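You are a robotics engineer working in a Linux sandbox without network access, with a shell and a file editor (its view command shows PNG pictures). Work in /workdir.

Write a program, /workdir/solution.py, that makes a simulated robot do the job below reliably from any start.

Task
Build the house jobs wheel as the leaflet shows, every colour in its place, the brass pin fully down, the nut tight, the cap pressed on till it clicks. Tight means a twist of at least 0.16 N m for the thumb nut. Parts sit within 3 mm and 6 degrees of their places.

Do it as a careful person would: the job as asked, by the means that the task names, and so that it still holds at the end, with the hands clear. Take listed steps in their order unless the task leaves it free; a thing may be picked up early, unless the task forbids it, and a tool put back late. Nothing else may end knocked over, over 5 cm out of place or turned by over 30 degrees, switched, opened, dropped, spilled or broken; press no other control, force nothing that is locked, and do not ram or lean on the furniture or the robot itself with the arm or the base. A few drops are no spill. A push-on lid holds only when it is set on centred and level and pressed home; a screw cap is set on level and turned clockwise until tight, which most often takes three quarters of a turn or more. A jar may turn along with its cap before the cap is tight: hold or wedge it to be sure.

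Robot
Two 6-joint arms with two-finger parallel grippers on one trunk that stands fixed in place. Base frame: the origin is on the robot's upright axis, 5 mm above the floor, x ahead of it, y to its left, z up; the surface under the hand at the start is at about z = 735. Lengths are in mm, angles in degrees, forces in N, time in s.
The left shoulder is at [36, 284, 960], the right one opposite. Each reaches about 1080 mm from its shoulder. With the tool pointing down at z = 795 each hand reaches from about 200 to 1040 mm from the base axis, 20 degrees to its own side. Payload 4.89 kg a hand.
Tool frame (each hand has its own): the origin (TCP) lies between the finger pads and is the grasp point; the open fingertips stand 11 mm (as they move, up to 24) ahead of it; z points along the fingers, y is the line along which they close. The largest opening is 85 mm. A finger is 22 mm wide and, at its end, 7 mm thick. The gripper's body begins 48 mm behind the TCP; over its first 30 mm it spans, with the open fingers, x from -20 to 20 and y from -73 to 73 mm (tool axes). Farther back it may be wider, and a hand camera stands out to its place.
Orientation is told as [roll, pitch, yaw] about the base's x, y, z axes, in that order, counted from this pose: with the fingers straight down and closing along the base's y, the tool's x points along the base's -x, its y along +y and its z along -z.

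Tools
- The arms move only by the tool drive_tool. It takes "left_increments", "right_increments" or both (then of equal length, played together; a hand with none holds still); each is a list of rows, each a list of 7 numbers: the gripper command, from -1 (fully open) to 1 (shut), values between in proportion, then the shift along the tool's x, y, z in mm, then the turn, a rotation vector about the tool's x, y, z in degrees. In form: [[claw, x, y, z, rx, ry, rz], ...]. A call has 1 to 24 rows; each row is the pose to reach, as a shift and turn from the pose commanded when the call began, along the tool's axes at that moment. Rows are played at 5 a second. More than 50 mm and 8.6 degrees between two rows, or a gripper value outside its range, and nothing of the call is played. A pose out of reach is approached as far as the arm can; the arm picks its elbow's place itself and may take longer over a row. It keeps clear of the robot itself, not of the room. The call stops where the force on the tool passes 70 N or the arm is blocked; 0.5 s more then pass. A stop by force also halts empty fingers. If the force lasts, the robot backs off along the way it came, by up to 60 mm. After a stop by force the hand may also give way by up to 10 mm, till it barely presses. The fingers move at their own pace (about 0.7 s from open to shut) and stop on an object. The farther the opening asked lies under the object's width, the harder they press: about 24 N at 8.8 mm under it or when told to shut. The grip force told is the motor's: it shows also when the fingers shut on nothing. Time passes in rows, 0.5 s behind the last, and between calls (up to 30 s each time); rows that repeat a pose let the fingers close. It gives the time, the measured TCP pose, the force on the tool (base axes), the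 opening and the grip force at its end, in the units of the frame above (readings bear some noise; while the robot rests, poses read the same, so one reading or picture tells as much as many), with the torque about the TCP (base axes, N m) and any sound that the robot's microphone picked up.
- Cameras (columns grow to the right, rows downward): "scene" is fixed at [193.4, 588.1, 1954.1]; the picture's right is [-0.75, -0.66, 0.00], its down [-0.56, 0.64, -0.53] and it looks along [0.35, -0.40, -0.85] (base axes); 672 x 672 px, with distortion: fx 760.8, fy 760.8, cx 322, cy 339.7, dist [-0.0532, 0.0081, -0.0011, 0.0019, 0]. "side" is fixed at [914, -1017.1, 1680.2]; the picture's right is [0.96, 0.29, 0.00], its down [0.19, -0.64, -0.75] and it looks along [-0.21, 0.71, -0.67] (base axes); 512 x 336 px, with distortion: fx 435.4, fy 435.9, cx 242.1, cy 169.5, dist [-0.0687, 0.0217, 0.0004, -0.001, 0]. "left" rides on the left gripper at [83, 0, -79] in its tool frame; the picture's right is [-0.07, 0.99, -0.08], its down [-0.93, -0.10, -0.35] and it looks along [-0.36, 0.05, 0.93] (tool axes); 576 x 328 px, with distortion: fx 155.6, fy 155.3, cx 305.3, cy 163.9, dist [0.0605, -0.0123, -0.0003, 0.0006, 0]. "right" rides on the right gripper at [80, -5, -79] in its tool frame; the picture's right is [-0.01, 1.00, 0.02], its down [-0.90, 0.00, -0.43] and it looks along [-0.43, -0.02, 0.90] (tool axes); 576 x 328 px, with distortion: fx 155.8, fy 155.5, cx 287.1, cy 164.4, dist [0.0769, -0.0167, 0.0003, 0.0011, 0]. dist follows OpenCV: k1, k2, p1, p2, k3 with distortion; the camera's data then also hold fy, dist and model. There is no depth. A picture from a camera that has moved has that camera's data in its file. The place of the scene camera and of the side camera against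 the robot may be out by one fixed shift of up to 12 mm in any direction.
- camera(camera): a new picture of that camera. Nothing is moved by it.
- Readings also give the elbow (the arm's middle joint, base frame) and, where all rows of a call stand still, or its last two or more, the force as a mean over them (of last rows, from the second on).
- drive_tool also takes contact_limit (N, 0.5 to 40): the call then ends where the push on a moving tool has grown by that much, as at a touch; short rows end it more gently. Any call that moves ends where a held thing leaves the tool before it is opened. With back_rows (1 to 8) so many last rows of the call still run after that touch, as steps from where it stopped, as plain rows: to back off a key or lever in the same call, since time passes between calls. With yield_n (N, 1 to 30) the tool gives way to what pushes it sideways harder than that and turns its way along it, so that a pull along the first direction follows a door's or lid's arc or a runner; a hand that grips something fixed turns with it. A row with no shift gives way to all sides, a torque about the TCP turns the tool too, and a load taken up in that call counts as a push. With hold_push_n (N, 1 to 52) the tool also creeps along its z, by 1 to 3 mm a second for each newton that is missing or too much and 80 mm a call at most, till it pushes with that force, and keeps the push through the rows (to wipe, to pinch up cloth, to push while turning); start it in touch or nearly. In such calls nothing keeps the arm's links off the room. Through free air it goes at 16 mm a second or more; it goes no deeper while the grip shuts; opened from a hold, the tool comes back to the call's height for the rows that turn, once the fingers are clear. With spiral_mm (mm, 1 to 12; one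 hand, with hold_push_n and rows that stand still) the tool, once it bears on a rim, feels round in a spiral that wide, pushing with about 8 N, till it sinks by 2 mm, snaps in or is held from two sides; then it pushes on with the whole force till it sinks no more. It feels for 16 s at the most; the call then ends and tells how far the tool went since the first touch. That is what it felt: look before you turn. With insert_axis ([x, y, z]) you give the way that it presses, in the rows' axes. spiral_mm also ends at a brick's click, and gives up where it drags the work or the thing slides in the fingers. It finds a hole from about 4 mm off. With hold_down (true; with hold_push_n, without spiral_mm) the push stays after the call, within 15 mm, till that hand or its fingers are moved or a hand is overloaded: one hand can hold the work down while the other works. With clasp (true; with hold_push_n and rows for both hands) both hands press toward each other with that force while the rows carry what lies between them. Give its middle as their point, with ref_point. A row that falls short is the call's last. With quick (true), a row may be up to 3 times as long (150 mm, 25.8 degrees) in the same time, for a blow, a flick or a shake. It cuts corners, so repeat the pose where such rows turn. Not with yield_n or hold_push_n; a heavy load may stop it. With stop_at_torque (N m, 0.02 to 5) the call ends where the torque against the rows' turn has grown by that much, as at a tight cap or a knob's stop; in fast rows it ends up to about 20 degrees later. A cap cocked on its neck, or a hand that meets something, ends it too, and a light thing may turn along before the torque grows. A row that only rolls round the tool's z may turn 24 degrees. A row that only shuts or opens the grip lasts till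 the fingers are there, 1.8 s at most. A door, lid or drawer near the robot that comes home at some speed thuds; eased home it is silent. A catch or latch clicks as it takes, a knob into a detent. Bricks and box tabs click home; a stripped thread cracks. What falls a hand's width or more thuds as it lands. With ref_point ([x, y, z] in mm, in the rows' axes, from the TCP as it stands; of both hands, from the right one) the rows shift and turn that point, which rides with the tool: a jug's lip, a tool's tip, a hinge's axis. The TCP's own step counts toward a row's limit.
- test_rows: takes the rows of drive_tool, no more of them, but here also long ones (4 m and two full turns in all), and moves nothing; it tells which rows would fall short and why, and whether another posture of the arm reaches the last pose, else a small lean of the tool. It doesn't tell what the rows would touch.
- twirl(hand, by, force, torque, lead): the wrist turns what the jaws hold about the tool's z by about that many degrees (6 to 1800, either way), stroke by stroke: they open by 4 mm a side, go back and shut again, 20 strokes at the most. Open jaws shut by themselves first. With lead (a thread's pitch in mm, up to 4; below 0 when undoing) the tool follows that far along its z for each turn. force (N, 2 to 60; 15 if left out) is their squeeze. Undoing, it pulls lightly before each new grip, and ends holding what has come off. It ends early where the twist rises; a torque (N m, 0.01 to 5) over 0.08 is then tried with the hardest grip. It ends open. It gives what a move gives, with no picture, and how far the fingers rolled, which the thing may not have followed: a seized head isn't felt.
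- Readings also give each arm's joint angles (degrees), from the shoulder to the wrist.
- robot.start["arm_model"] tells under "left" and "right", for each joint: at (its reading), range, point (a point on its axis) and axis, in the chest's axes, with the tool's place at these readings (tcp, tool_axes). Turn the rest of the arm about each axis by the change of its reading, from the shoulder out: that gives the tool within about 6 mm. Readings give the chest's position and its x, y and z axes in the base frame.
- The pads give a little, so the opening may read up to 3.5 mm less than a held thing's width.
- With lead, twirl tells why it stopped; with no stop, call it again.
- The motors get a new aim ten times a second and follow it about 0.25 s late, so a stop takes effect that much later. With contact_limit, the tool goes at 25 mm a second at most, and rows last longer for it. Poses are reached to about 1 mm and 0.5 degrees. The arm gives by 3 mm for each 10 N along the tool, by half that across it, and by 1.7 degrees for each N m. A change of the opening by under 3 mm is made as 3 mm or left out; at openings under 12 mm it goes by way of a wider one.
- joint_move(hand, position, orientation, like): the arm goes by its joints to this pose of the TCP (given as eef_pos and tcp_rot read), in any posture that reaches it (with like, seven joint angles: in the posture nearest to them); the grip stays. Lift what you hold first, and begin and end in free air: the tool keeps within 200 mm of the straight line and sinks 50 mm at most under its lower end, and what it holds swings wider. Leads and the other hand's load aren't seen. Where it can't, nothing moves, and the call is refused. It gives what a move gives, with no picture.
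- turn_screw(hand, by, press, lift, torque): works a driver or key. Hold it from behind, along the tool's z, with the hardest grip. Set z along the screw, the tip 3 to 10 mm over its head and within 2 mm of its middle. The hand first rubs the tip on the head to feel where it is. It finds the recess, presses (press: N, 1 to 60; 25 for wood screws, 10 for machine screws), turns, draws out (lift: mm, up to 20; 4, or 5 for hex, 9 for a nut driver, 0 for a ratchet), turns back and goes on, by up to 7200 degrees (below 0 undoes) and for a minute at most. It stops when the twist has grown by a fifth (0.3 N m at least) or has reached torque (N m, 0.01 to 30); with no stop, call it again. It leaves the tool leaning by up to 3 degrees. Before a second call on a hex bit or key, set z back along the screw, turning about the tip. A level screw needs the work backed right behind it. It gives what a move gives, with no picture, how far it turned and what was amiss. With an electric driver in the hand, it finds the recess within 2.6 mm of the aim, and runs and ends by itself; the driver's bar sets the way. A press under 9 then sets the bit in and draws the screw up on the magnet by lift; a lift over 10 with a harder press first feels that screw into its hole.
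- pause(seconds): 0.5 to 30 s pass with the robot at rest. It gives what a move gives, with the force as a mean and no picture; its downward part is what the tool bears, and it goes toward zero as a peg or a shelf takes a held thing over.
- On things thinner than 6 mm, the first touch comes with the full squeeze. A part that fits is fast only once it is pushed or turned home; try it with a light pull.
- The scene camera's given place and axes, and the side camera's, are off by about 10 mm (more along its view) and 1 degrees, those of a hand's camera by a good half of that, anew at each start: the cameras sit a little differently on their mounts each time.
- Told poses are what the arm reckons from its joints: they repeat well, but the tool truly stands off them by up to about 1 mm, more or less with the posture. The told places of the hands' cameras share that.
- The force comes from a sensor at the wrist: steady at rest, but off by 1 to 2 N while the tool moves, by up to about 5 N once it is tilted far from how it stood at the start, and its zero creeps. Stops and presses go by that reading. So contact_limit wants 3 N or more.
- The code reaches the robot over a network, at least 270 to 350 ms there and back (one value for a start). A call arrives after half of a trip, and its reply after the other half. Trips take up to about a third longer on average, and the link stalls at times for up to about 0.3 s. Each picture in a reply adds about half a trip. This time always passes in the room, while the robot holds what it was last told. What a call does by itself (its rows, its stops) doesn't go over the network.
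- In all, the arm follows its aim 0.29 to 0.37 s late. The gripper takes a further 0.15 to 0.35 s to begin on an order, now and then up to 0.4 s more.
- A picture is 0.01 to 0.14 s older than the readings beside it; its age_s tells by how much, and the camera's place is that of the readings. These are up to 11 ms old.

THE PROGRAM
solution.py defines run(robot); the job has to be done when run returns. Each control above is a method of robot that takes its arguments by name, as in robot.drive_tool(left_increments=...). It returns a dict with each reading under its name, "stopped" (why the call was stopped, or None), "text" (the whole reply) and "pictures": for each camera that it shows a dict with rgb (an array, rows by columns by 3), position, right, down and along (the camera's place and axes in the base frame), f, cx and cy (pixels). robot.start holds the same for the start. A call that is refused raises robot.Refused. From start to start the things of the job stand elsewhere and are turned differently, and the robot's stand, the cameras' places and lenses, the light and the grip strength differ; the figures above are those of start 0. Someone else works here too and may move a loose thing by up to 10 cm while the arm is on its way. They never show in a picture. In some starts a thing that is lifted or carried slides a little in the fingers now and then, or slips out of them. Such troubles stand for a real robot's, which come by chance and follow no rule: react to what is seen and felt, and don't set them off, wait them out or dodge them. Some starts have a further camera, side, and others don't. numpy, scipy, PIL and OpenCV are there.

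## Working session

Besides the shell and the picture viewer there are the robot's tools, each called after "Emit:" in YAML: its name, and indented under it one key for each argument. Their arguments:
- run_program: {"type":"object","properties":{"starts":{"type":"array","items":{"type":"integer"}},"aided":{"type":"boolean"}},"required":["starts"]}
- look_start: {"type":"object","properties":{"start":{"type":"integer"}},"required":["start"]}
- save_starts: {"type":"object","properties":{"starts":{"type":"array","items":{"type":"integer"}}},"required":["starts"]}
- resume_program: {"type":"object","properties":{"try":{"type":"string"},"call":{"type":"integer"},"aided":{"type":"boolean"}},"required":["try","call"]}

Start 0 reads:
clock: 0.0
left_eef_pos: [583.1, 190.9, 1010.1]
left_tcp_rot: [0.0, 0.0, 0.0]
left_ft_force: [0.0, 0.0, 0.0]
left_torque: [0.0, 0.0, 0.0]
left_gripper_width: 85.1
left_grip_force: 0.0
left_joint angles: [10.0, 11.3, 0.0, 97.2, 108.5, 90.0, 10.1]
left_elbow: [140.8, 398.9, 1376.9]
right_eef_pos: [647.6, -324.3, 981.9]
right_tcp_rot: [0.0, 0.1, -0.1]
right_ft_force: [0.0, 0.0, 0.0]
right_torque: [0.0, 0.0, 0.0]
right_gripper_width: 85.1
right_grip_force: 0.1
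right_joint angles: [-3.7, 15.9, 0.0, 95.8, 111.6, 90.0, -3.7]
right_elbow: [175.9, -421.0, 1369.0]
chest position: [-0.0, 0.1, 960.4]
chest axes: [[1.0, -0.0004, 0.0], [0.0004, 1.0, 0.0], [0.0, 0.0, 1.0]]
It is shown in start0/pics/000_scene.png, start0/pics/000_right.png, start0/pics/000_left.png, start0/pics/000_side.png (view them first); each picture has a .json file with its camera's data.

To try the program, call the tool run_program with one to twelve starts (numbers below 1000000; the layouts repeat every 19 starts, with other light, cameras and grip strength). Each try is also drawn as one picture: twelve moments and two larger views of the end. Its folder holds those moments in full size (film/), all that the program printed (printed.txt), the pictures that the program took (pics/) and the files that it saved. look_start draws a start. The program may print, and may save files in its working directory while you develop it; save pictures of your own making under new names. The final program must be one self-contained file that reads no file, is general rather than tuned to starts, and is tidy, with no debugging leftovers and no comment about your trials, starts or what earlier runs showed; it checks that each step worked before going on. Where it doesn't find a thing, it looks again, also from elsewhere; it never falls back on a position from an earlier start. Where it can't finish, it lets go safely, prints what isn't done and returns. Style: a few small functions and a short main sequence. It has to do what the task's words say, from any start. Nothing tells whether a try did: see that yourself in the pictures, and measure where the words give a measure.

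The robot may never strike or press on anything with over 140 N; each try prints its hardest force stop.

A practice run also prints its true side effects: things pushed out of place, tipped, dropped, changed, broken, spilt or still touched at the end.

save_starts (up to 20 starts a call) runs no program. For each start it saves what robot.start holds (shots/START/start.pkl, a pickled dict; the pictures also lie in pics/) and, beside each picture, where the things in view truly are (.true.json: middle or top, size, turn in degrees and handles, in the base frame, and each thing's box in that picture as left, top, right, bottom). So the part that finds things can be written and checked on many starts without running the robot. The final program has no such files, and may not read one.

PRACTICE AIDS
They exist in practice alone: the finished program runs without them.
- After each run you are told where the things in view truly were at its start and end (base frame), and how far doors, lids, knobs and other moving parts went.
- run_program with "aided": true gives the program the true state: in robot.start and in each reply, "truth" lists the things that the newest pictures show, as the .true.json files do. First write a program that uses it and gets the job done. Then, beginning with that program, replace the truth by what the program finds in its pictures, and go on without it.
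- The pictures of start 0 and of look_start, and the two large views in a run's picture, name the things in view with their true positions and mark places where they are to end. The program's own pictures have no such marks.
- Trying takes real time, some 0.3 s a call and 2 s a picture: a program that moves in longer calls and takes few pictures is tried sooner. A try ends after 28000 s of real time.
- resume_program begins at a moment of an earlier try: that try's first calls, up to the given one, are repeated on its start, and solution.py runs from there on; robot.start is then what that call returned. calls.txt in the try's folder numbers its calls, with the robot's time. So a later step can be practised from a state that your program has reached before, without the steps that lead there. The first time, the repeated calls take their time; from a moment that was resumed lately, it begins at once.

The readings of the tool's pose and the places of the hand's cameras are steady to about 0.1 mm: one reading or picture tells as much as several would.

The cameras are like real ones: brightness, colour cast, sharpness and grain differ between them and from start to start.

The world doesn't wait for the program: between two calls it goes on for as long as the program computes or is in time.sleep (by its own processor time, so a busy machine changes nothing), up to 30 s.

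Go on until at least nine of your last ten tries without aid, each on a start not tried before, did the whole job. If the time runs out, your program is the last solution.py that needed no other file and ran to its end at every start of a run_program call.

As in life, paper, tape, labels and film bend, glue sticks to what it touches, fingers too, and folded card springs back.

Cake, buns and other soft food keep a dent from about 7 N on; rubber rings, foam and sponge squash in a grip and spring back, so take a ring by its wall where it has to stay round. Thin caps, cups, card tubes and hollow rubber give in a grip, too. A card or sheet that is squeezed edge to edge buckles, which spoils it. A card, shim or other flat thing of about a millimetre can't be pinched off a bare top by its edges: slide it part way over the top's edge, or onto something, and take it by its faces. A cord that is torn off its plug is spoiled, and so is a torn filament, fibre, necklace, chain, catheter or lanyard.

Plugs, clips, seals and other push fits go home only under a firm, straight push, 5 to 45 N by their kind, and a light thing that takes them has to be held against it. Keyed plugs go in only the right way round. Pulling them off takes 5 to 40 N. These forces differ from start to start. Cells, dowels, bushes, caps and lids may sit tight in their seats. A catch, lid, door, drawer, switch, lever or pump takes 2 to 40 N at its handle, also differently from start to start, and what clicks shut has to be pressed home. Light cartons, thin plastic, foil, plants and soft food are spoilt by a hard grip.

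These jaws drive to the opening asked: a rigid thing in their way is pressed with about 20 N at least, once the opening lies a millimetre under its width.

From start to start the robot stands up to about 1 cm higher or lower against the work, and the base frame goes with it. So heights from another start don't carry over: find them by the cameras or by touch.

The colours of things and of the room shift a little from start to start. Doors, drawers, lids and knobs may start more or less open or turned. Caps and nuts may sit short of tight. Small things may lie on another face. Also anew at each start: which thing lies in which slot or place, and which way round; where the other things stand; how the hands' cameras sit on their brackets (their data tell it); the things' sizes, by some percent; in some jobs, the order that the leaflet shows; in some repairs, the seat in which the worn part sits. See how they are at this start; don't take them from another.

```bash
cd /workdir; ls -laR . | head -50; cat start0/pics/*.json | head -150; nproc; free -g; python3 -V; pip list 2>/dev/null
```

```text
.:
total 16
drwxr-xr-x  4 agent agent 4096 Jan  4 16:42 .
drwxr-xr-x 22 root  root  4096 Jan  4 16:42 ..
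drwxr-xr-x  2 agent agent 4096 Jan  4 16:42 pics
drwxr-xr-x  3 agent agent 4096 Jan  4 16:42 start0

./pics:
total 8
drwxr-xr-x 2 agent agent 4096 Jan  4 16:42 .
drwxr-xr-x 4 agent agent 4096 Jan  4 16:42 ..

./start0:
total 12
drwxr-xr-x 3 agent agent 4096 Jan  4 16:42 .
drwxr-xr-x 4 agent agent 4096 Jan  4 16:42 ..
drwxr-xr-x 2 agent agent 4096 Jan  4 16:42 pics

./start0/pics:
total 1416
drwxr-xr-x 2 agent agent   4096 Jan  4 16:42 .
drwxr-xr-x 3 agent agent   4096 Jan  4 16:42 ..
-rw-r--r-- 1 agent agent    275 Jan  1  1970 000_left.json
-rw-r--r-- 1 agent agent 252497 Jan  1  1970 000_left.png
-rw-r--r-- 1 agent agent    275 Jan  1  1970 000_right.json
-rw-r--r-- 1 agent agent 274934 Jan  1  1970 000_right.png
-rw-r--r-- 1 agent agent    274 Jan  1  1970 000_scene.json
-rw-r--r-- 1 agent agent 637434 Jan  1  1970 000_scene.png
-rw-r--r-- 1 agent agent    273 Jan  1  1970 000_side.json
-rw-r--r-- 1 agent agent 251834 Jan  1  1970 000_side.png
{"position": [499.8, 190.5, 1087.6], "right": [0.0729, 0.9939, 0.0824], "down": [0.9307, -0.0975, 0.3527], "along": [0.3585, 0.0509, -0.9321], "f": 155.6, "cx": 305.3, "cy": 163.9, "fy": 155.3, "dist": [0.0605, -0.0123, -0.0003, 0.0006, 0], "model": "radial", "age_s": 0.037}{"position": [567.6, -328.5, 1062.5], "right": [0.0091, 0.9998, -0.0211], "down": [0.9018, 0.0009, 0.4321], "along": [0.432, -0.0229, -0.9016], "f": 155.8, "cx": 287.1, "cy": 164.4, "fy": 155.5, "dist": [0.0769, -0.0167, 0.0003, 0.0011, 0], "model": "radial", "age_s": 0.041}{"position": [193.4, 588.1, 1954.1], "right": [-0.753, -0.658, 0.0], "down": [-0.5596, 0.6404, -0.5261], "along": [0.3462, -0.3962, -0.8504], "f": 760.8, "cx": 322.0, "cy": 339.7, "fy": 760.8, "dist": [-0.0532, 0.0081, -0.0011, 0.0019, 0], "model": "radial", "age_s": 0.047}{"position": [914.0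, -1017.1, 1680.2], "right": [0.9581, 0.2863, 0.0], "down": [0.1907, -0.6381, -0.746], "along": [-0.2136, 0.7147, -0.666], "f": 435.4, "cx": 242.1, "cy": 169.5, "fy": 435.9, "dist": [-0.0687, 0.0217, 0.0004, -0.001, 0], "model": "radial", "age_s": 0.067}2
               total        used        free      shared  buff/cache   available
Mem:               3           0           3           0           0           3
Swap:              0           0           0
Python 3.13.15
```

View /workdir/start0/pics/000_scene.png

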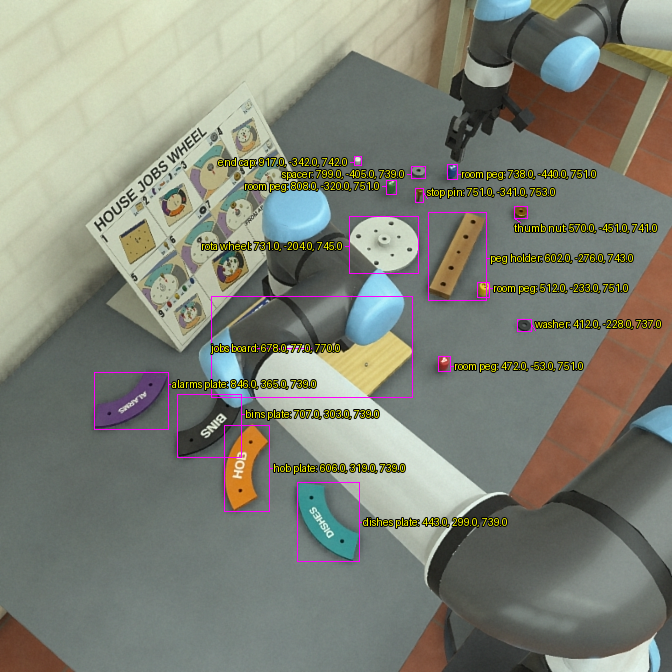

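View /workdir/start0/pics/000_right.png

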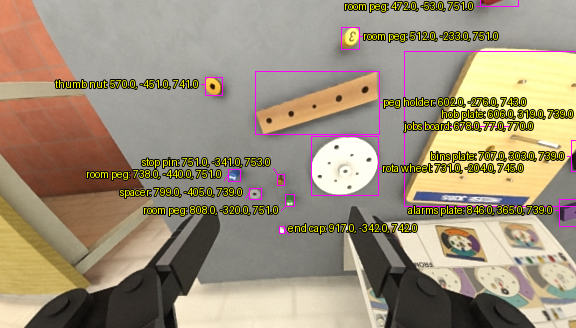

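View /workdir/start0/pics/000_left.png

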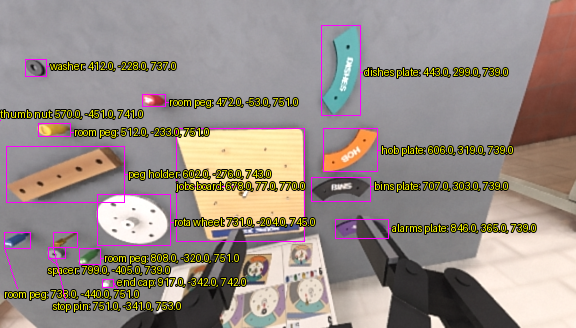

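View /workdir/start0/pics/000_side.png

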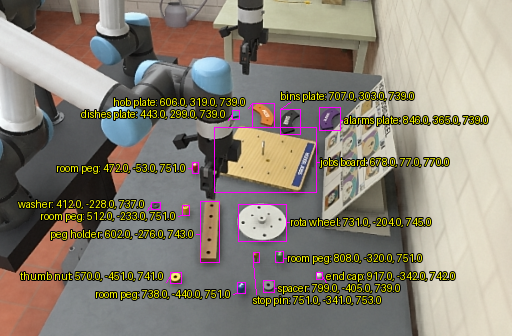

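Emit:
save_starts:
  starts: [0,1,2,3,4,5,6,7,8,9,10,11,12,13,14,15,16,17,18]

```text
shots/0: start.pkl, pics/000_scene.true.json, pics/000_right.true.json, pics/000_left.true.json, pics/000_side.true.json
shots/1: start.pkl, pics/000_scene.true.json, pics/000_right.true.json, pics/000_left.true.json, pics/000_side.true.json
shots/2: start.pkl, pics/000_scene.true.json, pics/000_right.true.json, pics/000_left.true.json, pics/000_side.true.json
shots/3: start.pkl, pics/000_scene.true.json, pics/000_right.true.json, pics/000_left.true.json, pics/000_side.true.json
shots/4: start.pkl, pics/000_scene.true.json, pics/000_right.true.json, pics/000_left.true.json, pics/000_side.true.json
shots/5: start.pkl, pics/000_scene.true.json, pics/000_right.true.json, pics/000_left.true.json, pics/000_side.true.json
shots/6: start.pkl, pics/000_scene.true.json, pics/000_right.true.json, pics/000_left.true.json, pics/000_side.true.json
shots/7: start.pkl, pics/000_scene.true.json, pics/000_right.true.json, pics/000_left.true.json, pics/000_side.true.json
shots/8: start.pkl, pics/000_scene.true.json, pics/000_right.true.json, pics/000_left.true.json, pics/000_side.true.json
shots/9: start.pkl, pics/000_scene.true.json, pics/000_right.true.json, pics/000_left.true.json, pics/000_side.true.json
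shots/10: start.pkl, pics/000_scene.true.json, pics/000_right.true.json, pics/000_left.true.json, pics/000_side.true.json
shots/11: start.pkl, pics/000_scene.true.json, pics/000_right.true.json, pics/000_left.true.json, pics/000_side.true.json
shots/12: start.pkl, pics/000_scene.true.json, pics/000_right.true.json, pics/000_left.true.json, pics/000_side.true.json
shots/13: start.pkl, 
shots/14: start.pkl, pics/000_scene.true.json, pics/000_right.true.json, pics/000_left.true.json, pics/000_side.true.json
shots/15: start.pkl, pics/000_scene.true.json, pics/000_right.true.json, pics/000_left.true.json, pics/000_side.true.json
shots/16: start.pkl, pics/000_scene.true.json, pics/000_right.true.json, pics/000_left.true.json, pics/000_side.true.json
shots/17: start.pkl, pics/000_scene.true.json, pics/000_right.true.json, pics/000_left.true.json, pics/000_side.true.json
shots/18: start.pkl, pics/000_scene.true.json, pics/000_right.true.json, pics/000_left.true.json, pics/000_side.true.json
```

```bash
cd /workdir; ls -R shots/0 shots/13; cat shots/0/pics/000_scene.true.json; python3 -c "
import pickle
d=pickle.load(open('shots/0/start.pkl','rb'))
for k,v in d.items():
    if k!='pictures': print(k, v)
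for k,v in d['pictures'].items():
    print(k, {a:(b if a!='rgb' else b.shape) for a,b in v.items()})
d=pickle.load(open('shots/13/start.pkl','rb'))
print(d.keys(), d['pictures'].keys())
import cv2, scipy, numpy; print(cv2.__version__, scipy.__version__, numpy.__version__)
"; python3 -c "import matplotlib" ; python3 -c "import sklearn"; python3 -c "import torch"; which gcc
```

```text
shots/0:
pics
start.pkl

shots/0/pics:
000_left.json
000_left.png
000_left.true.json
000_right.json
000_right.png
000_right.true.json
000_scene.json
000_scene.png
000_scene.true.json
000_side.json
000_side.png
000_side.true.json

shots/13:
pics
start.pkl

shots/13/pics:
000_left.json
000_left.png
000_right.json
000_right.png
000_scene.json
000_scene.png
000_side.json
000_side.png
{"time_s": 0.0, "things": [{"name": "jobs board", "centre": [678.0, 77.0, 770.0], "size": [256.0, 284.0, 71.0], "yaw": -93.0, "tilt": 0, "foot_top_z": [735.0, 805.0], "box": [211, 296, 412, 397]}, {"name": "dishes plate", "centre": [443.0, 299.0, 739.0], "size": [156.0, 61.0, 9.0], "yaw": -14.0, "tilt": 0, "foot_top_z": [735.0, 743.0], "box": [297, 482, 359, 561]}, {"name": "bins plate", "centre": [707.0, 303.0, 739.0], "size": [156.0, 61.0, 9.0], "yaw": 90.0, "tilt": 0, "foot_top_z": [735.0, 743.0], "box": [177, 394, 241, 457]}, {"name": "hob plate", "centre": [606.0, 319.0, 739.0], "size": [156.0, 61.0, 9.0], "yaw": -57.0, "tilt": 0, "foot_top_z": [735.0, 743.0], "box": [224, 425, 269, 511]}, {"name": "alarms plate", "centre": [846.0, 365.0, 739.0], "size": [156.0, 61.0, 9.0], "yaw": 82.0, "tilt": 0, "foot_top_z": [735.0, 743.0], "box": [94, 372, 168, 429]}, {"name": "spacer", "centre": [799.0, -405.0, 739.0], "size": [28.0, 28.0, 9.0], "yaw": -133.0, "tilt": 0, "foot_top_z": [735.0, 743.0], "box": [411, 166, 425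, 178]}, {"name": "rota wheel", "centre": [731.0, -204.0, 745.0], "size": [136.0, 136.0, 21.0], "yaw": -67.0, "tilt": 0, "foot_top_z": [735.0, 756.0], "box": [349, 216, 418, 273]}, {"name": "washer", "centre": [412.0, -228.0, 737.0], "size": [25.0, 25.0, 5.0], "yaw": -10.0, "tilt": 0, "foot_top_z": [735.0, 740.0], "box": [517, 319, 531, 331]}, {"name": "room peg", "centre": [738.0, -440.0, 751.0], "size": [19.0, 19.0, 32.0], "yaw": 155.0, "tilt": 0, "foot_top_z": [735.0, 767.0], "box": [447, 164, 457, 179]}, {"name": "room peg", "centre": [808.0, -320.0, 751.0], "size": [19.0, 19.0, 32.0], "yaw": 13.0, "tilt": 0, "foot_top_z": [735.0, 767.0], "box": [386, 180, 396, 194]}, {"name": "room peg", "centre": [512.0, -233.0, 751.0], "size": [19.0, 19.0, 32.0], "yaw": -98.0, "tilt": 0, "foot_top_z": [735.0, 767.0], "box": [477, 282, 489, 297]}, {"name": "room peg", "centre": [472.0, -53.0, 751.0], "size": [19.0, 19.0, 32.0], "yaw": 7.0, "tilt": 0, "foot_top_z": [735.0, 767.0], "box": [438, 356, 450, 371]}, {"name": "stop pin", "centre": [751.0, -341.0, 753.0], "size": [13.0, 13.0, 36.0], "yaw": -9.0, "tilt": 0, "foot_top_z": [735.0, 771.0], "box": [415, 188, 423, 202]}, {"name": "thumb nut", "centre": [570.0, -451.0, 741.0], "size": [27.0, 27.0, 13.0], "yaw": -104.0, "tilt": 0, "foot_top_z": [735.0, 748.0], "box": [514, 206, 527, 218]}, {"name": "end cap", "centre": [917.0, -342.0, 742.0], "size": [14.0, 14.0, 14.0], "yaw": 11.0, "tilt": 0, "foot_top_z": [735.0, 749.0], "box": [354, 156, 361, 165]}, {"name": "peg holder", "centre": [602.0, -276.0, 743.0], "size": [209.0, 42.0, 17.0], "yaw": -74.0, "tilt": 0, "foot_top_z": [735.0, 752.0], "box": [428, 212, 486, 300]}]}stopped None
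text clock: 0.0
left_eef_pos: [583.1, 190.9, 1010.1]
left_tcp_rot: [0.0, 0.0, 0.0]
left_ft_force: [0.0, 0.0, 0.0]
left_torque: [0.0, 0.0, 0.0]
left_gripper_width: 85.1
left_grip_force: 0.0
left_joint angles: [10.0, 11.3, 0.0, 97.2, 108.5, 90.0, 10.1]
left_elbow: [140.8, 398.9, 1376.9]
right_eef_pos: [647.6, -324.3, 981.9]
right_tcp_rot: [0.0, 0.1, -0.1]
right_ft_force: [0.0, 0.0, 0.0]
right_torque: [0.0, 0.0, 0.0]
right_gripper_width: 85.1
right_grip_force: 0.1
right_joint angles: [-3.7, 15.9, 0.0, 95.8, 111.6, 90.0, -3.7]
right_elbow: [175.9, -421.0, 1369.0]
chest position: [-0.0, 0.1, 960.4]
chest axes: [[1.0, -0.0004, 0.0], [0.0004, 1.0, 0.0], [0.0, 0.0, 1.0]]
clock 0.0
left_eef_pos [583.1, 190.9, 1010.1]
left_tcp_rot [0.0, 0.0, 0.0]
left_ft_force [0.0, 0.0, 0.0]
left_torque [0.0, 0.0, 0.0]
left_gripper_width 85.1
left_grip_force 0.0
left_joint angles [10.0, 11.3, 0.0, 97.2, 108.5, 90.0, 10.1]
left_elbow [140.8, 398.9, 1376.9]
right_eef_pos [647.6, -324.3, 981.9]
right_tcp_rot [0.0, 0.1, -0.1]
right_ft_force [0.0, 0.0, 0.0]
right_torque [0.0, 0.0, 0.0]
right_gripper_width 85.1
right_grip_force 0.1
right_joint angles [-3.7, 15.9, 0.0, 95.8, 111.6, 90.0, -3.7]
right_elbow [175.9, -421.0, 1369.0]
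chest position [-0.0, 0.1, 960.4]
chest axes [[1.0, -0.0004, 0.0], [0.0004, 1.0, 0.0], [0.0, 0.0, 1.0]]
arm_model {'left': {'at': [10.04, 11.31, 0.0, 97.24, 108.55, 89.98, 10.06], 'range': [[-170.0, 170.0], [-95.0, 112.0], [0.0, 0.0], [2.0, 164.0], [-66.0, 273.0], [-170.0, 170.0], [-175.0, 175.0]], 'point': [[60.0, 420.0, 0.0], [35.9, 284.1, 0.0], [35.9, 284.1, 0.0], [140.8, 398.6, 416.7], [506.8, 333.7, 292.0], [484.6, 208.7, 292.0], [583.1, 191.2, 192.0]], 'axis': [[0.0, 0.0, -1.0], [0.1744, 0.9847, 0.0], [0.0, 0.0, 0.0], [0.1744, 0.9847, 0.0], [-0.1744, -0.9847, 0.0], [0.9847, -0.1744, 0.0], [0.0001, 0.0003, 1.0]], 'slides': [False, False, False, False, False, False, False], 'tcp': [583.1, 191.2, 50.0], 'tool_axes': [[-1.0, -0.0002, 0.0001], [-0.0002, 1.0, -0.0003], [-0.0001, -0.0003, -1.0]]}, 'right': {'at': [-3.72, 15.89, 0.0, 95.79, 111.61, 90.02, -3.68], 'range': [[-170.0, 170.0], [-95.0, 112.0], [0.0, 0.0], [2.0, 164.0], [-66.0, 273.0], [-170.0, 170.0], [-175.0, 175.0]], 'point': [[60.0, -420.0, 0.0], [69.0, -282.3, 0.0], [69.0, -282.3, 0.0], [176.6, -420.6, 408.8], [540.1, -444.2, 264.0], [548.3, -317.5, 264.0], [648.0, -324.0, 163.9]], 'axis': [[0.0, 0.0, 1.0], [0.0649, 0.9979, 0.0], [0.0, 0.0, 0.0], [0.0649, 0.9979, 0.0], [-0.0649, -0.9979, 0.0], [-0.9979, 0.0649, 0.0012], [-0.0012, -0.0003, -1.0]], 'slides': [False, False, False, False, False, False, False], 'tcp': [647.8, -324.0, 21.8], 'tool_axes': [[-1.0, 0.0006, 0.0012], [0.0006, 1.0, -0.0003], [-0.0012, -0.0003, -1.0]]}}
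scene {'position': array([ 193.4,  588.1, 1954.1]), 'right': array([-0.753, -0.658,  0.   ]), 'down': array([-0.5596,  0.6404, -0.5261]), 'along': array([ 0.3462, -0.3962, -0.8504]), 'f': 760.8, 'cx': 322.0, 'cy': 339.7, 'fy': 760.8, 'dist': array([-0.0532,  0.0081, -0.0011,  0.0019,  0.    ]), 'model': 'radial', 'age_s': 0.047, 'rgb': (672, 672, 3)}
right {'position': array([ 567.6, -328.5, 1062.5]), 'right': array([ 0.0091,  0.9998, -0.0211]), 'down': array([9.018e-01, 9.000e-04, 4.321e-01]), 'along': array([ 0.432 , -0.0229, -0.9016]), 'f': 155.8, 'cx': 287.1, 'cy': 164.4, 'fy': 155.5, 'dist': array([ 0.0769, -0.0167,  0.0003,  0.0011,  0.    ]), 'model': 'radial', 'age_s': 0.041, 'rgb': (328, 576, 3)}
left {'position': array([ 499.8,  190.5, 1087.6]), 'right': array([0.0729, 0.9939, 0.0824]), 'down': array([ 0.9307, -0.0975,  0.3527]), 'along': array([ 0.3585,  0.0509, -0.9321]), 'f': 155.6, 'cx': 305.3, 'cy': 163.9, 'fy': 155.3, 'dist': array([ 0.0605, -0.0123, -0.0003,  0.0006,  0.    ]), 'model': 'radial', 'age_s': 0.037, 'rgb': (328, 576, 3)}
side {'position': array([  914. , -1017.1,  1680.2]), 'right': array([0.9581, 0.2863, 0.    ]), 'down': array([ 0.1907, -0.6381, -0.746 ]), 'along': array([-0.2136,  0.7147, -0.666 ]), 'f': 435.4, 'cx': 242.1, 'cy': 169.5, 'fy': 435.9, 'dist': array([-0.0687,  0.0217,  0.0004, -0.001 ,  0.    ]), 'model': 'radial', 'age_s': 0.067, 'rgb': (336, 512, 3)}
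dict_keys(['stopped', 'text', 'clock', 'left_eef_pos', 'left_tcp_rot', 'left_ft_force', 'left_torque', 'left_gripper_width', 'left_grip_force', 'left_joint angles', 'left_elbow', 'right_eef_pos', 'right_tcp_rot', 'right_ft_force', 'right_torque', 'right_gripper_width', 'right_grip_force', 'right_joint angles', 'right_elbow', 'chest position', 'chest axes', 'pictures', 'arm_model']) dict_keys(['scene', 'right', 'left', 'side'])
4.12.0 1.16.1 2.3.5Traceback (most recent call last):
  File "<string>", line 1, in <module>
    import matplotlib
ModuleNotFoundError: No module named 'matplotlib'
Traceback (most recent call last):
  File "<string>", line 1, in <module>
    import sklearn
ModuleNotFoundError: No module named 'sklearn'
Traceback (most recent call last):
  File "<string>", line 1, in <module>
    import torch
ModuleNotFoundError: No module named 'torch'
which: no gcc in (/usr/local/sbin:/usr/local/bin:/usr/sbin:/usr/bin:/sbin:/bin)
```

```bash
cd /workdir; mkdir -p v; python3 -c "
import pickle, cv2, numpy as np
d=pickle.load(open('shots/0/start.pkl','rb'))
im=d['pictures']['scene']['rgb'][:,:,::-1]
cv2.imwrite('v/a.png', cv2.resize(im[70:370,70:320],None,fx=4,fy=4,interpolation=cv2.INTER_CUBIC))
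ims=[]
for s in range(1,10):
    d=pickle.load(open(f'shots/{s}/start.pkl','rb'))
    print(s,{k:v['rgb'].shape for k,v in d['pictures'].items()}, d['left_eef_pos'], d['right_eef_pos'], d['pictures']['scene']['position'], d['pictures']['left']['f'])
    ims.append(cv2.resize(d['pictures']['scene']['rgb'][:,:,::-1],(672,672)))
cv2.imwrite('v/b.png', np.vstack([np.hstack(ims[i*3:i*3+3]) for i in range(3)]))
"
python3 - <<'E'
import json,glob
for s in range(19):
    T={}
    try:
        t=json.load(open(f'/workdir/shots/{s}/pics/000_scene.true.json'))['things']
    except Exception as e: continue
    print(s, len(t))
    if s<5:
      for x in t: print('   ',x['name'],x['centre'],x['size'],x['yaw'],x['tilt'],x['foot_top_z'], {k:v for k,v in x.items() if k not in('name','centre','size','yaw','tilt','foot_top_z','box')})
E
```

```text
1 {'scene': (672, 672, 3), 'right': (328, 576, 3), 'left': (328, 576, 3), 'side': (336, 512, 3)} [625.7, 174.6, 1089.7] [556.6, -356.9, 1076.7] [ 882.4 -555.6 1673.5] 130.3
2 {'scene': (672, 672, 3), 'right': (328, 576, 3), 'left': (328, 576, 3), 'side': (336, 512, 3)} [549.1, 112.9, 1061.7] [699.2, -375.7, 995.5] [ 893.7  935.3 1760.7] 144.2
3 {'scene': (672, 672, 3), 'right': (328, 576, 3), 'left': (328, 576, 3), 'side': (336, 512, 3)} [626.4, 286.3, 1083.0] [621.7, -204.2, 1055.5] [ 943.7 -566.2 1598.5] 182.7
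4 {'scene': (672, 672, 3), 'right': (328, 576, 3), 'left': (328, 576, 3), 'side': (336, 512, 3)} [646.1, 158.2, 1037.3] [632.4, -358.2, 1069.0] [ 209.5  675.2 1449.9] 141.8
5 {'scene': (672, 672, 3), 'right': (328, 576, 3), 'left': (328, 576, 3), 'side': (336, 512, 3)} [657.4, 267.5, 1017.7] [515.1, -221.0, 1037.5] [  809.4 -1078.4  1686.4] 117.9
6 {'scene': (672, 672, 3), 'right': (328, 576, 3), 'left': (328, 576, 3), 'side': (336, 512, 3)} [540.3, 150.4, 1086.2] [528.6, -399.8, 1025.3] [ 726.1 -996.1 1771.9] 133.4
7 {'scene': (672, 672, 3), 'right': (328, 576, 3), 'left': (328, 576, 3), 'side': (336, 512, 3)} [473.9, -25.2, 1105.7] [505.2, -505.9, 1005.1] [ 552.5 -941.6 1457.6] 209.3
8 {'scene': (672, 672, 3), 'right': (328, 576, 3), 'left': (328, 576, 3), 'side': (336, 512, 3)} [591.5, 122.0, 1063.2] [611.2, -326.6, 1041.5] [ 446.1 1058.8 1584.5] 179.1
9 {'scene': (672, 672, 3), 'right': (328, 576, 3), 'left': (328, 576, 3), 'side': (336, 512, 3)} [642.6, 76.8, 995.8] [559.4, -476.9, 1011.0] [ 374.  -685.7 1651.9] 207.6
0 16
    jobs board [678.0, 77.0, 770.0] [256.0, 284.0, 71.0] -93.0 0 [735.0, 805.0] {}
    dishes plate [443.0, 299.0, 739.0] [156.0, 61.0, 9.0] -14.0 0 [735.0, 743.0] {}
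    bins plate [707.0, 303.0, 739.0] [156.0, 61.0, 9.0] 90.0 0 [735.0, 743.0] {}
    hob plate [606.0, 319.0, 739.0] [156.0, 61.0, 9.0] -57.0 0 [735.0, 743.0] {}
    alarms plate [846.0, 365.0, 739.0] [156.0, 61.0, 9.0] 82.0 0 [735.0, 743.0] {}
    spacer [799.0, -405.0, 739.0] [28.0, 28.0, 9.0] -133.0 0 [735.0, 743.0] {}
    rota wheel [731.0, -204.0, 745.0] [136.0, 136.0, 21.0] -67.0 0 [735.0, 756.0] {}
    washer [412.0, -228.0, 737.0] [25.0, 25.0, 5.0] -10.0 0 [735.0, 740.0] {}
    room peg [738.0, -440.0, 751.0] [19.0, 19.0, 32.0] 155.0 0 [735.0, 767.0] {}
    room peg [808.0, -320.0, 751.0] [19.0, 19.0, 32.0] 13.0 0 [735.0, 767.0] {}
    room peg [512.0, -233.0, 751.0] [19.0, 19.0, 32.0] -98.0 0 [735.0, 767.0] {}
    room peg [472.0, -53.0, 751.0] [19.0, 19.0, 32.0] 7.0 0 [735.0, 767.0] {}
    stop pin [751.0, -341.0, 753.0] [13.0, 13.0, 36.0] -9.0 0 [735.0, 771.0] {}
    thumb nut [570.0, -451.0, 741.0] [27.0, 27.0, 13.0] -104.0 0 [735.0, 748.0] {}
    end cap [917.0, -342.0, 742.0] [14.0, 14.0, 14.0] 11.0 0 [735.0, 749.0] {}
    peg holder [602.0, -276.0, 743.0] [209.0, 42.0, 17.0] -74.0 0 [735.0, 752.0] {}
1 16
    jobs board [672.0, 25.0, 778.0] [274.0, 305.0, 76.0] 79.0 0 [741.0, 816.0] {}
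    alarms plate [948.0, 396.0, 745.0] [167.0, 65.0, 9.0] 66.0 0 [740.0, 750.0] {}
    bins plate [845.0, 274.0, 745.0] [167.0, 65.0, 9.0] -82.0 0 [740.0, 750.0] {}
    hob plate [533.0, 273.0, 745.0] [167.0, 65.0, 9.0] -173.0 0 [740.0, 750.0] {}
    dishes plate [745.0, 341.0, 745.0] [167.0, 65.0, 9.0] -94.0 0 [740.0, 750.0] {}
    spacer [917.0, -254.0, 745.0] [30.0, 30.0, 9.0] 147.0 0 [740.0, 750.0] {}
    rota wheel [786.0, -226.0, 752.0] [145.0, 145.0, 22.0] -65.0 0 [740.0, 763.0] {}
    washer [593.0, -422.0, 743.0] [26.0, 26.0, 5.0] -163.0 0 [740.0, 746.0] {}
    room peg [1018.0, -299.0, 758.0] [20.0, 20.0, 35.0] -178.0 0 [740.0, 775.0] {}
    room peg [906.0, -363.0, 758.0] [20.0, 20.0, 35.0] 99.0 0 [740.0, 775.0] {}
    room peg [519.0, -352.0, 758.0] [20.0, 20.0, 35.0] -174.0 0 [740.0, 775.0] {}
    room peg [727.0, -409.0, 758.0] [20.0, 20.0, 35.0] 62.0 0 [740.0, 775.0] {}
    stop pin [527.0, -206.0, 760.0] [14.0, 14.0, 39.0] -43.0 0 [741.0, 779.0] {}
    thumb nut [784.0, -433.0, 748.0] [28.0, 28.0, 14.0] -110.0 0 [740.0, 755.0] {}
    end cap [788.0, -342.0, 748.0] [15.0, 15.0, 15.0] -145.0 0 [740.0, 756.0] {}
    peg holder [624.0, -269.0, 750.0] [223.0, 45.0, 18.0] -97.0 0 [740.0, 759.0] {}
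2 16
    jobs board [685.0, -27.0, 779.0] [263.0, 292.0, 73.0] -77.0 0 [743.0, 815.0] {}
    dishes plate [734.0, 252.0, 747.0] [160.0, 62.0, 9.0] -84.0 0 [743.0, 751.0] {}
    bins plate [622.0, 220.0, 747.0] [160.0, 62.0, 9.0] -92.0 0 [743.0, 751.0] {}
    hob plate [838.0, 328.0, 747.0] [160.0, 62.0, 9.0] -97.0 0 [743.0, 751.0] {}
    alarms plate [449.0, 108.0, 747.0] [160.0, 62.0, 9.0] -167.0 0 [743.0, 751.0] {}
    spacer [899.0, -393.0, 747.0] [29.0, 29.0, 9.0] -82.0 0 [743.0, 751.0] {}
    rota wheel [772.0, -303.0, 753.0] [140.0, 140.0, 21.0] -80.0 0 [743.0, 764.0] {}
    washer [682.0, -474.0, 745.0] [25.0, 25.0, 5.0] -169.0 0 [743.0, 748.0] {}
    room peg [417.0, -285.0, 759.0] [19.0, 19.0, 33.0] 11.0 0 [743.0, 776.0] {}
    room peg [415.0, -97.0, 759.0] [19.0, 19.0, 33.0] 173.0 0 [743.0, 776.0] {}
    room peg [811.0, -412.0, 759.0] [19.0, 19.0, 33.0] 17.0 0 [743.0, 776.0] {}
    room peg [767.0, -465.0, 759.0] [19.0, 19.0, 33.0] 161.0 0 [743.0, 776.0] {}
    stop pin [644.0, -368.0, 761.0] [13.0, 13.0, 37.0] -29.0 0 [743.0, 780.0] {}
    thumb nut [450.0, -153.0, 750.0] [27.0, 27.0, 14.0] 129.0 0 [743.0, 756.0] {}
    end cap [633.0, -278.0, 750.0] [15.0, 15.0, 15.0] -48.0 0 [743.0, 757.0] {}
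    peg holder [529.0, -354.0, 751.0] [214.0, 43.0, 18.0] -89.0 0 [743.0, 760.0] {}
3 16
    jobs board [690.0, 123.0, 767.0] [267.0, 296.0, 74.0] -74.0 0 [730.0, 804.0] {}
    alarms plate [835.0, 411.0, 735.0] [162.0, 63.0, 9.0] -97.0 0 [730.0, 739.0] {}
    bins plate [632.0, 398.0, 735.0] [162.0, 63.0, 9.0] 77.0 0 [730.0, 739.0] {}
    hob plate [743.0, 392.0, 735.0] [162.0, 63.0, 9.0] 93.0 0 [730.0, 739.0] {}
    dishes plate [481.0, 497.0, 735.0] [162.0, 63.0, 9.0] -178.0 0 [730.0, 739.0] {}
    spacer [514.0, -135.0, 735.0] [30.0, 30.0, 9.0] -180.0 0 [730.0, 739.0] {}
    rota wheel [790.0, -108.0, 741.0] [141.0, 141.0, 22.0] -78.0 0 [730.0, 752.0] {}
    washer [911.0, -335.0, 733.0] [26.0, 26.0, 5.0] 25.0 0 [730.0, 735.0] {}
    room peg [783.0, -270.0, 747.0] [20.0, 20.0, 34.0] 171.0 0 [730.0, 764.0] {}
    room peg [552.0, -340.0, 747.0] [20.0, 20.0, 34.0] 45.0 0 [730.0, 764.0] {}
    room peg [662.0, -67.0, 747.0] [20.0, 20.0, 34.0] -106.0 0 [730.0, 764.0] {}
    room peg [835.0, -275.0, 747.0] [20.0, 20.0, 34.0] -66.0 0 [730.0, 764.0] {}
    stop pin [949.0, -161.0, 749.0] [13.0, 13.0, 38.0] 3.0 0 [730.0, 768.0] {}
    thumb nut [668.0, -380.0, 737.0] [28.0, 28.0, 14.0] -15.0 0 [730.0, 744.0] {}
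    end cap [1034.0, -201.0, 738.0] [15.0, 15.0, 15.0] 43.0 0 [730.0, 745.0] {}
    peg holder [619.0, -211.0, 739.0] [217.0, 43.0, 18.0] -82.0 0 [730.0, 748.0] {}
4 16
    jobs board [663.0, 57.0, 784.0] [260.0, 289.0, 72.0] -104.0 0 [748.0, 820.0] {}
    alarms plate [752.0, 381.0, 752.0] [158.0, 62.0, 9.0] 81.0 0 [748.0, 757.0] {}
    bins plate [906.0, 368.0, 752.0] [158.0, 62.0, 9.0] 10.0 0 [748.0, 757.0] {}
    hob plate [504.0, 311.0, 752.0] [158.0, 62.0, 9.0] -91.0 0 [748.0, 757.0] {}
    dishes plate [632.0, 353.0, 752.0] [158.0, 62.0, 9.0] 75.0 0 [748.0, 757.0] {}
    spacer [748.0, -476.0, 752.0] [29.0, 29.0, 9.0] 109.0 0 [748.0, 757.0] {}
    rota wheel [703.0, -197.0, 758.0] [138.0, 138.0, 21.0] -95.0 0 [748.0, 769.0] {}
    washer [639.0, -303.0, 750.0] [25.0, 25.0, 5.0] -176.0 0 [748.0, 753.0] {}
    room peg [452.0, -40.0, 764.0] [19.0, 19.0, 33.0] 44.0 0 [748.0, 781.0] {}
    room peg [853.0, -355.0, 764.0] [19.0, 19.0, 33.0] -174.0 0 [748.0, 781.0] {}
    room peg [432.0, -296.0, 764.0] [19.0, 19.0, 33.0] 21.0 0 [748.0, 781.0] {}
    room peg [781.0, -318.0, 764.0] [19.0, 19.0, 33.0] 106.0 0 [748.0, 781.0] {}
    stop pin [902.0, -330.0, 766.0] [13.0, 13.0, 37.0] -127.0 0 [748.0, 784.0] {}
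    thumb nut [989.0, -246.0, 755.0] [27.0, 27.0, 13.0] -1.0 0 [748.0, 761.0] {}
    end cap [715.0, -318.0, 755.0] [14.0, 14.0, 14.0] 125.0 0 [748.0, 762.0] {}
    peg holder [532.0, -222.0, 757.0] [212.0, 42.0, 17.0] -102.0 0 [748.0, 765.0] {}
5 16
6 16
7 16
8 16
9 16
10 16
11 16
12 16
14 16
15 16
16 16
17 16
18 16
```

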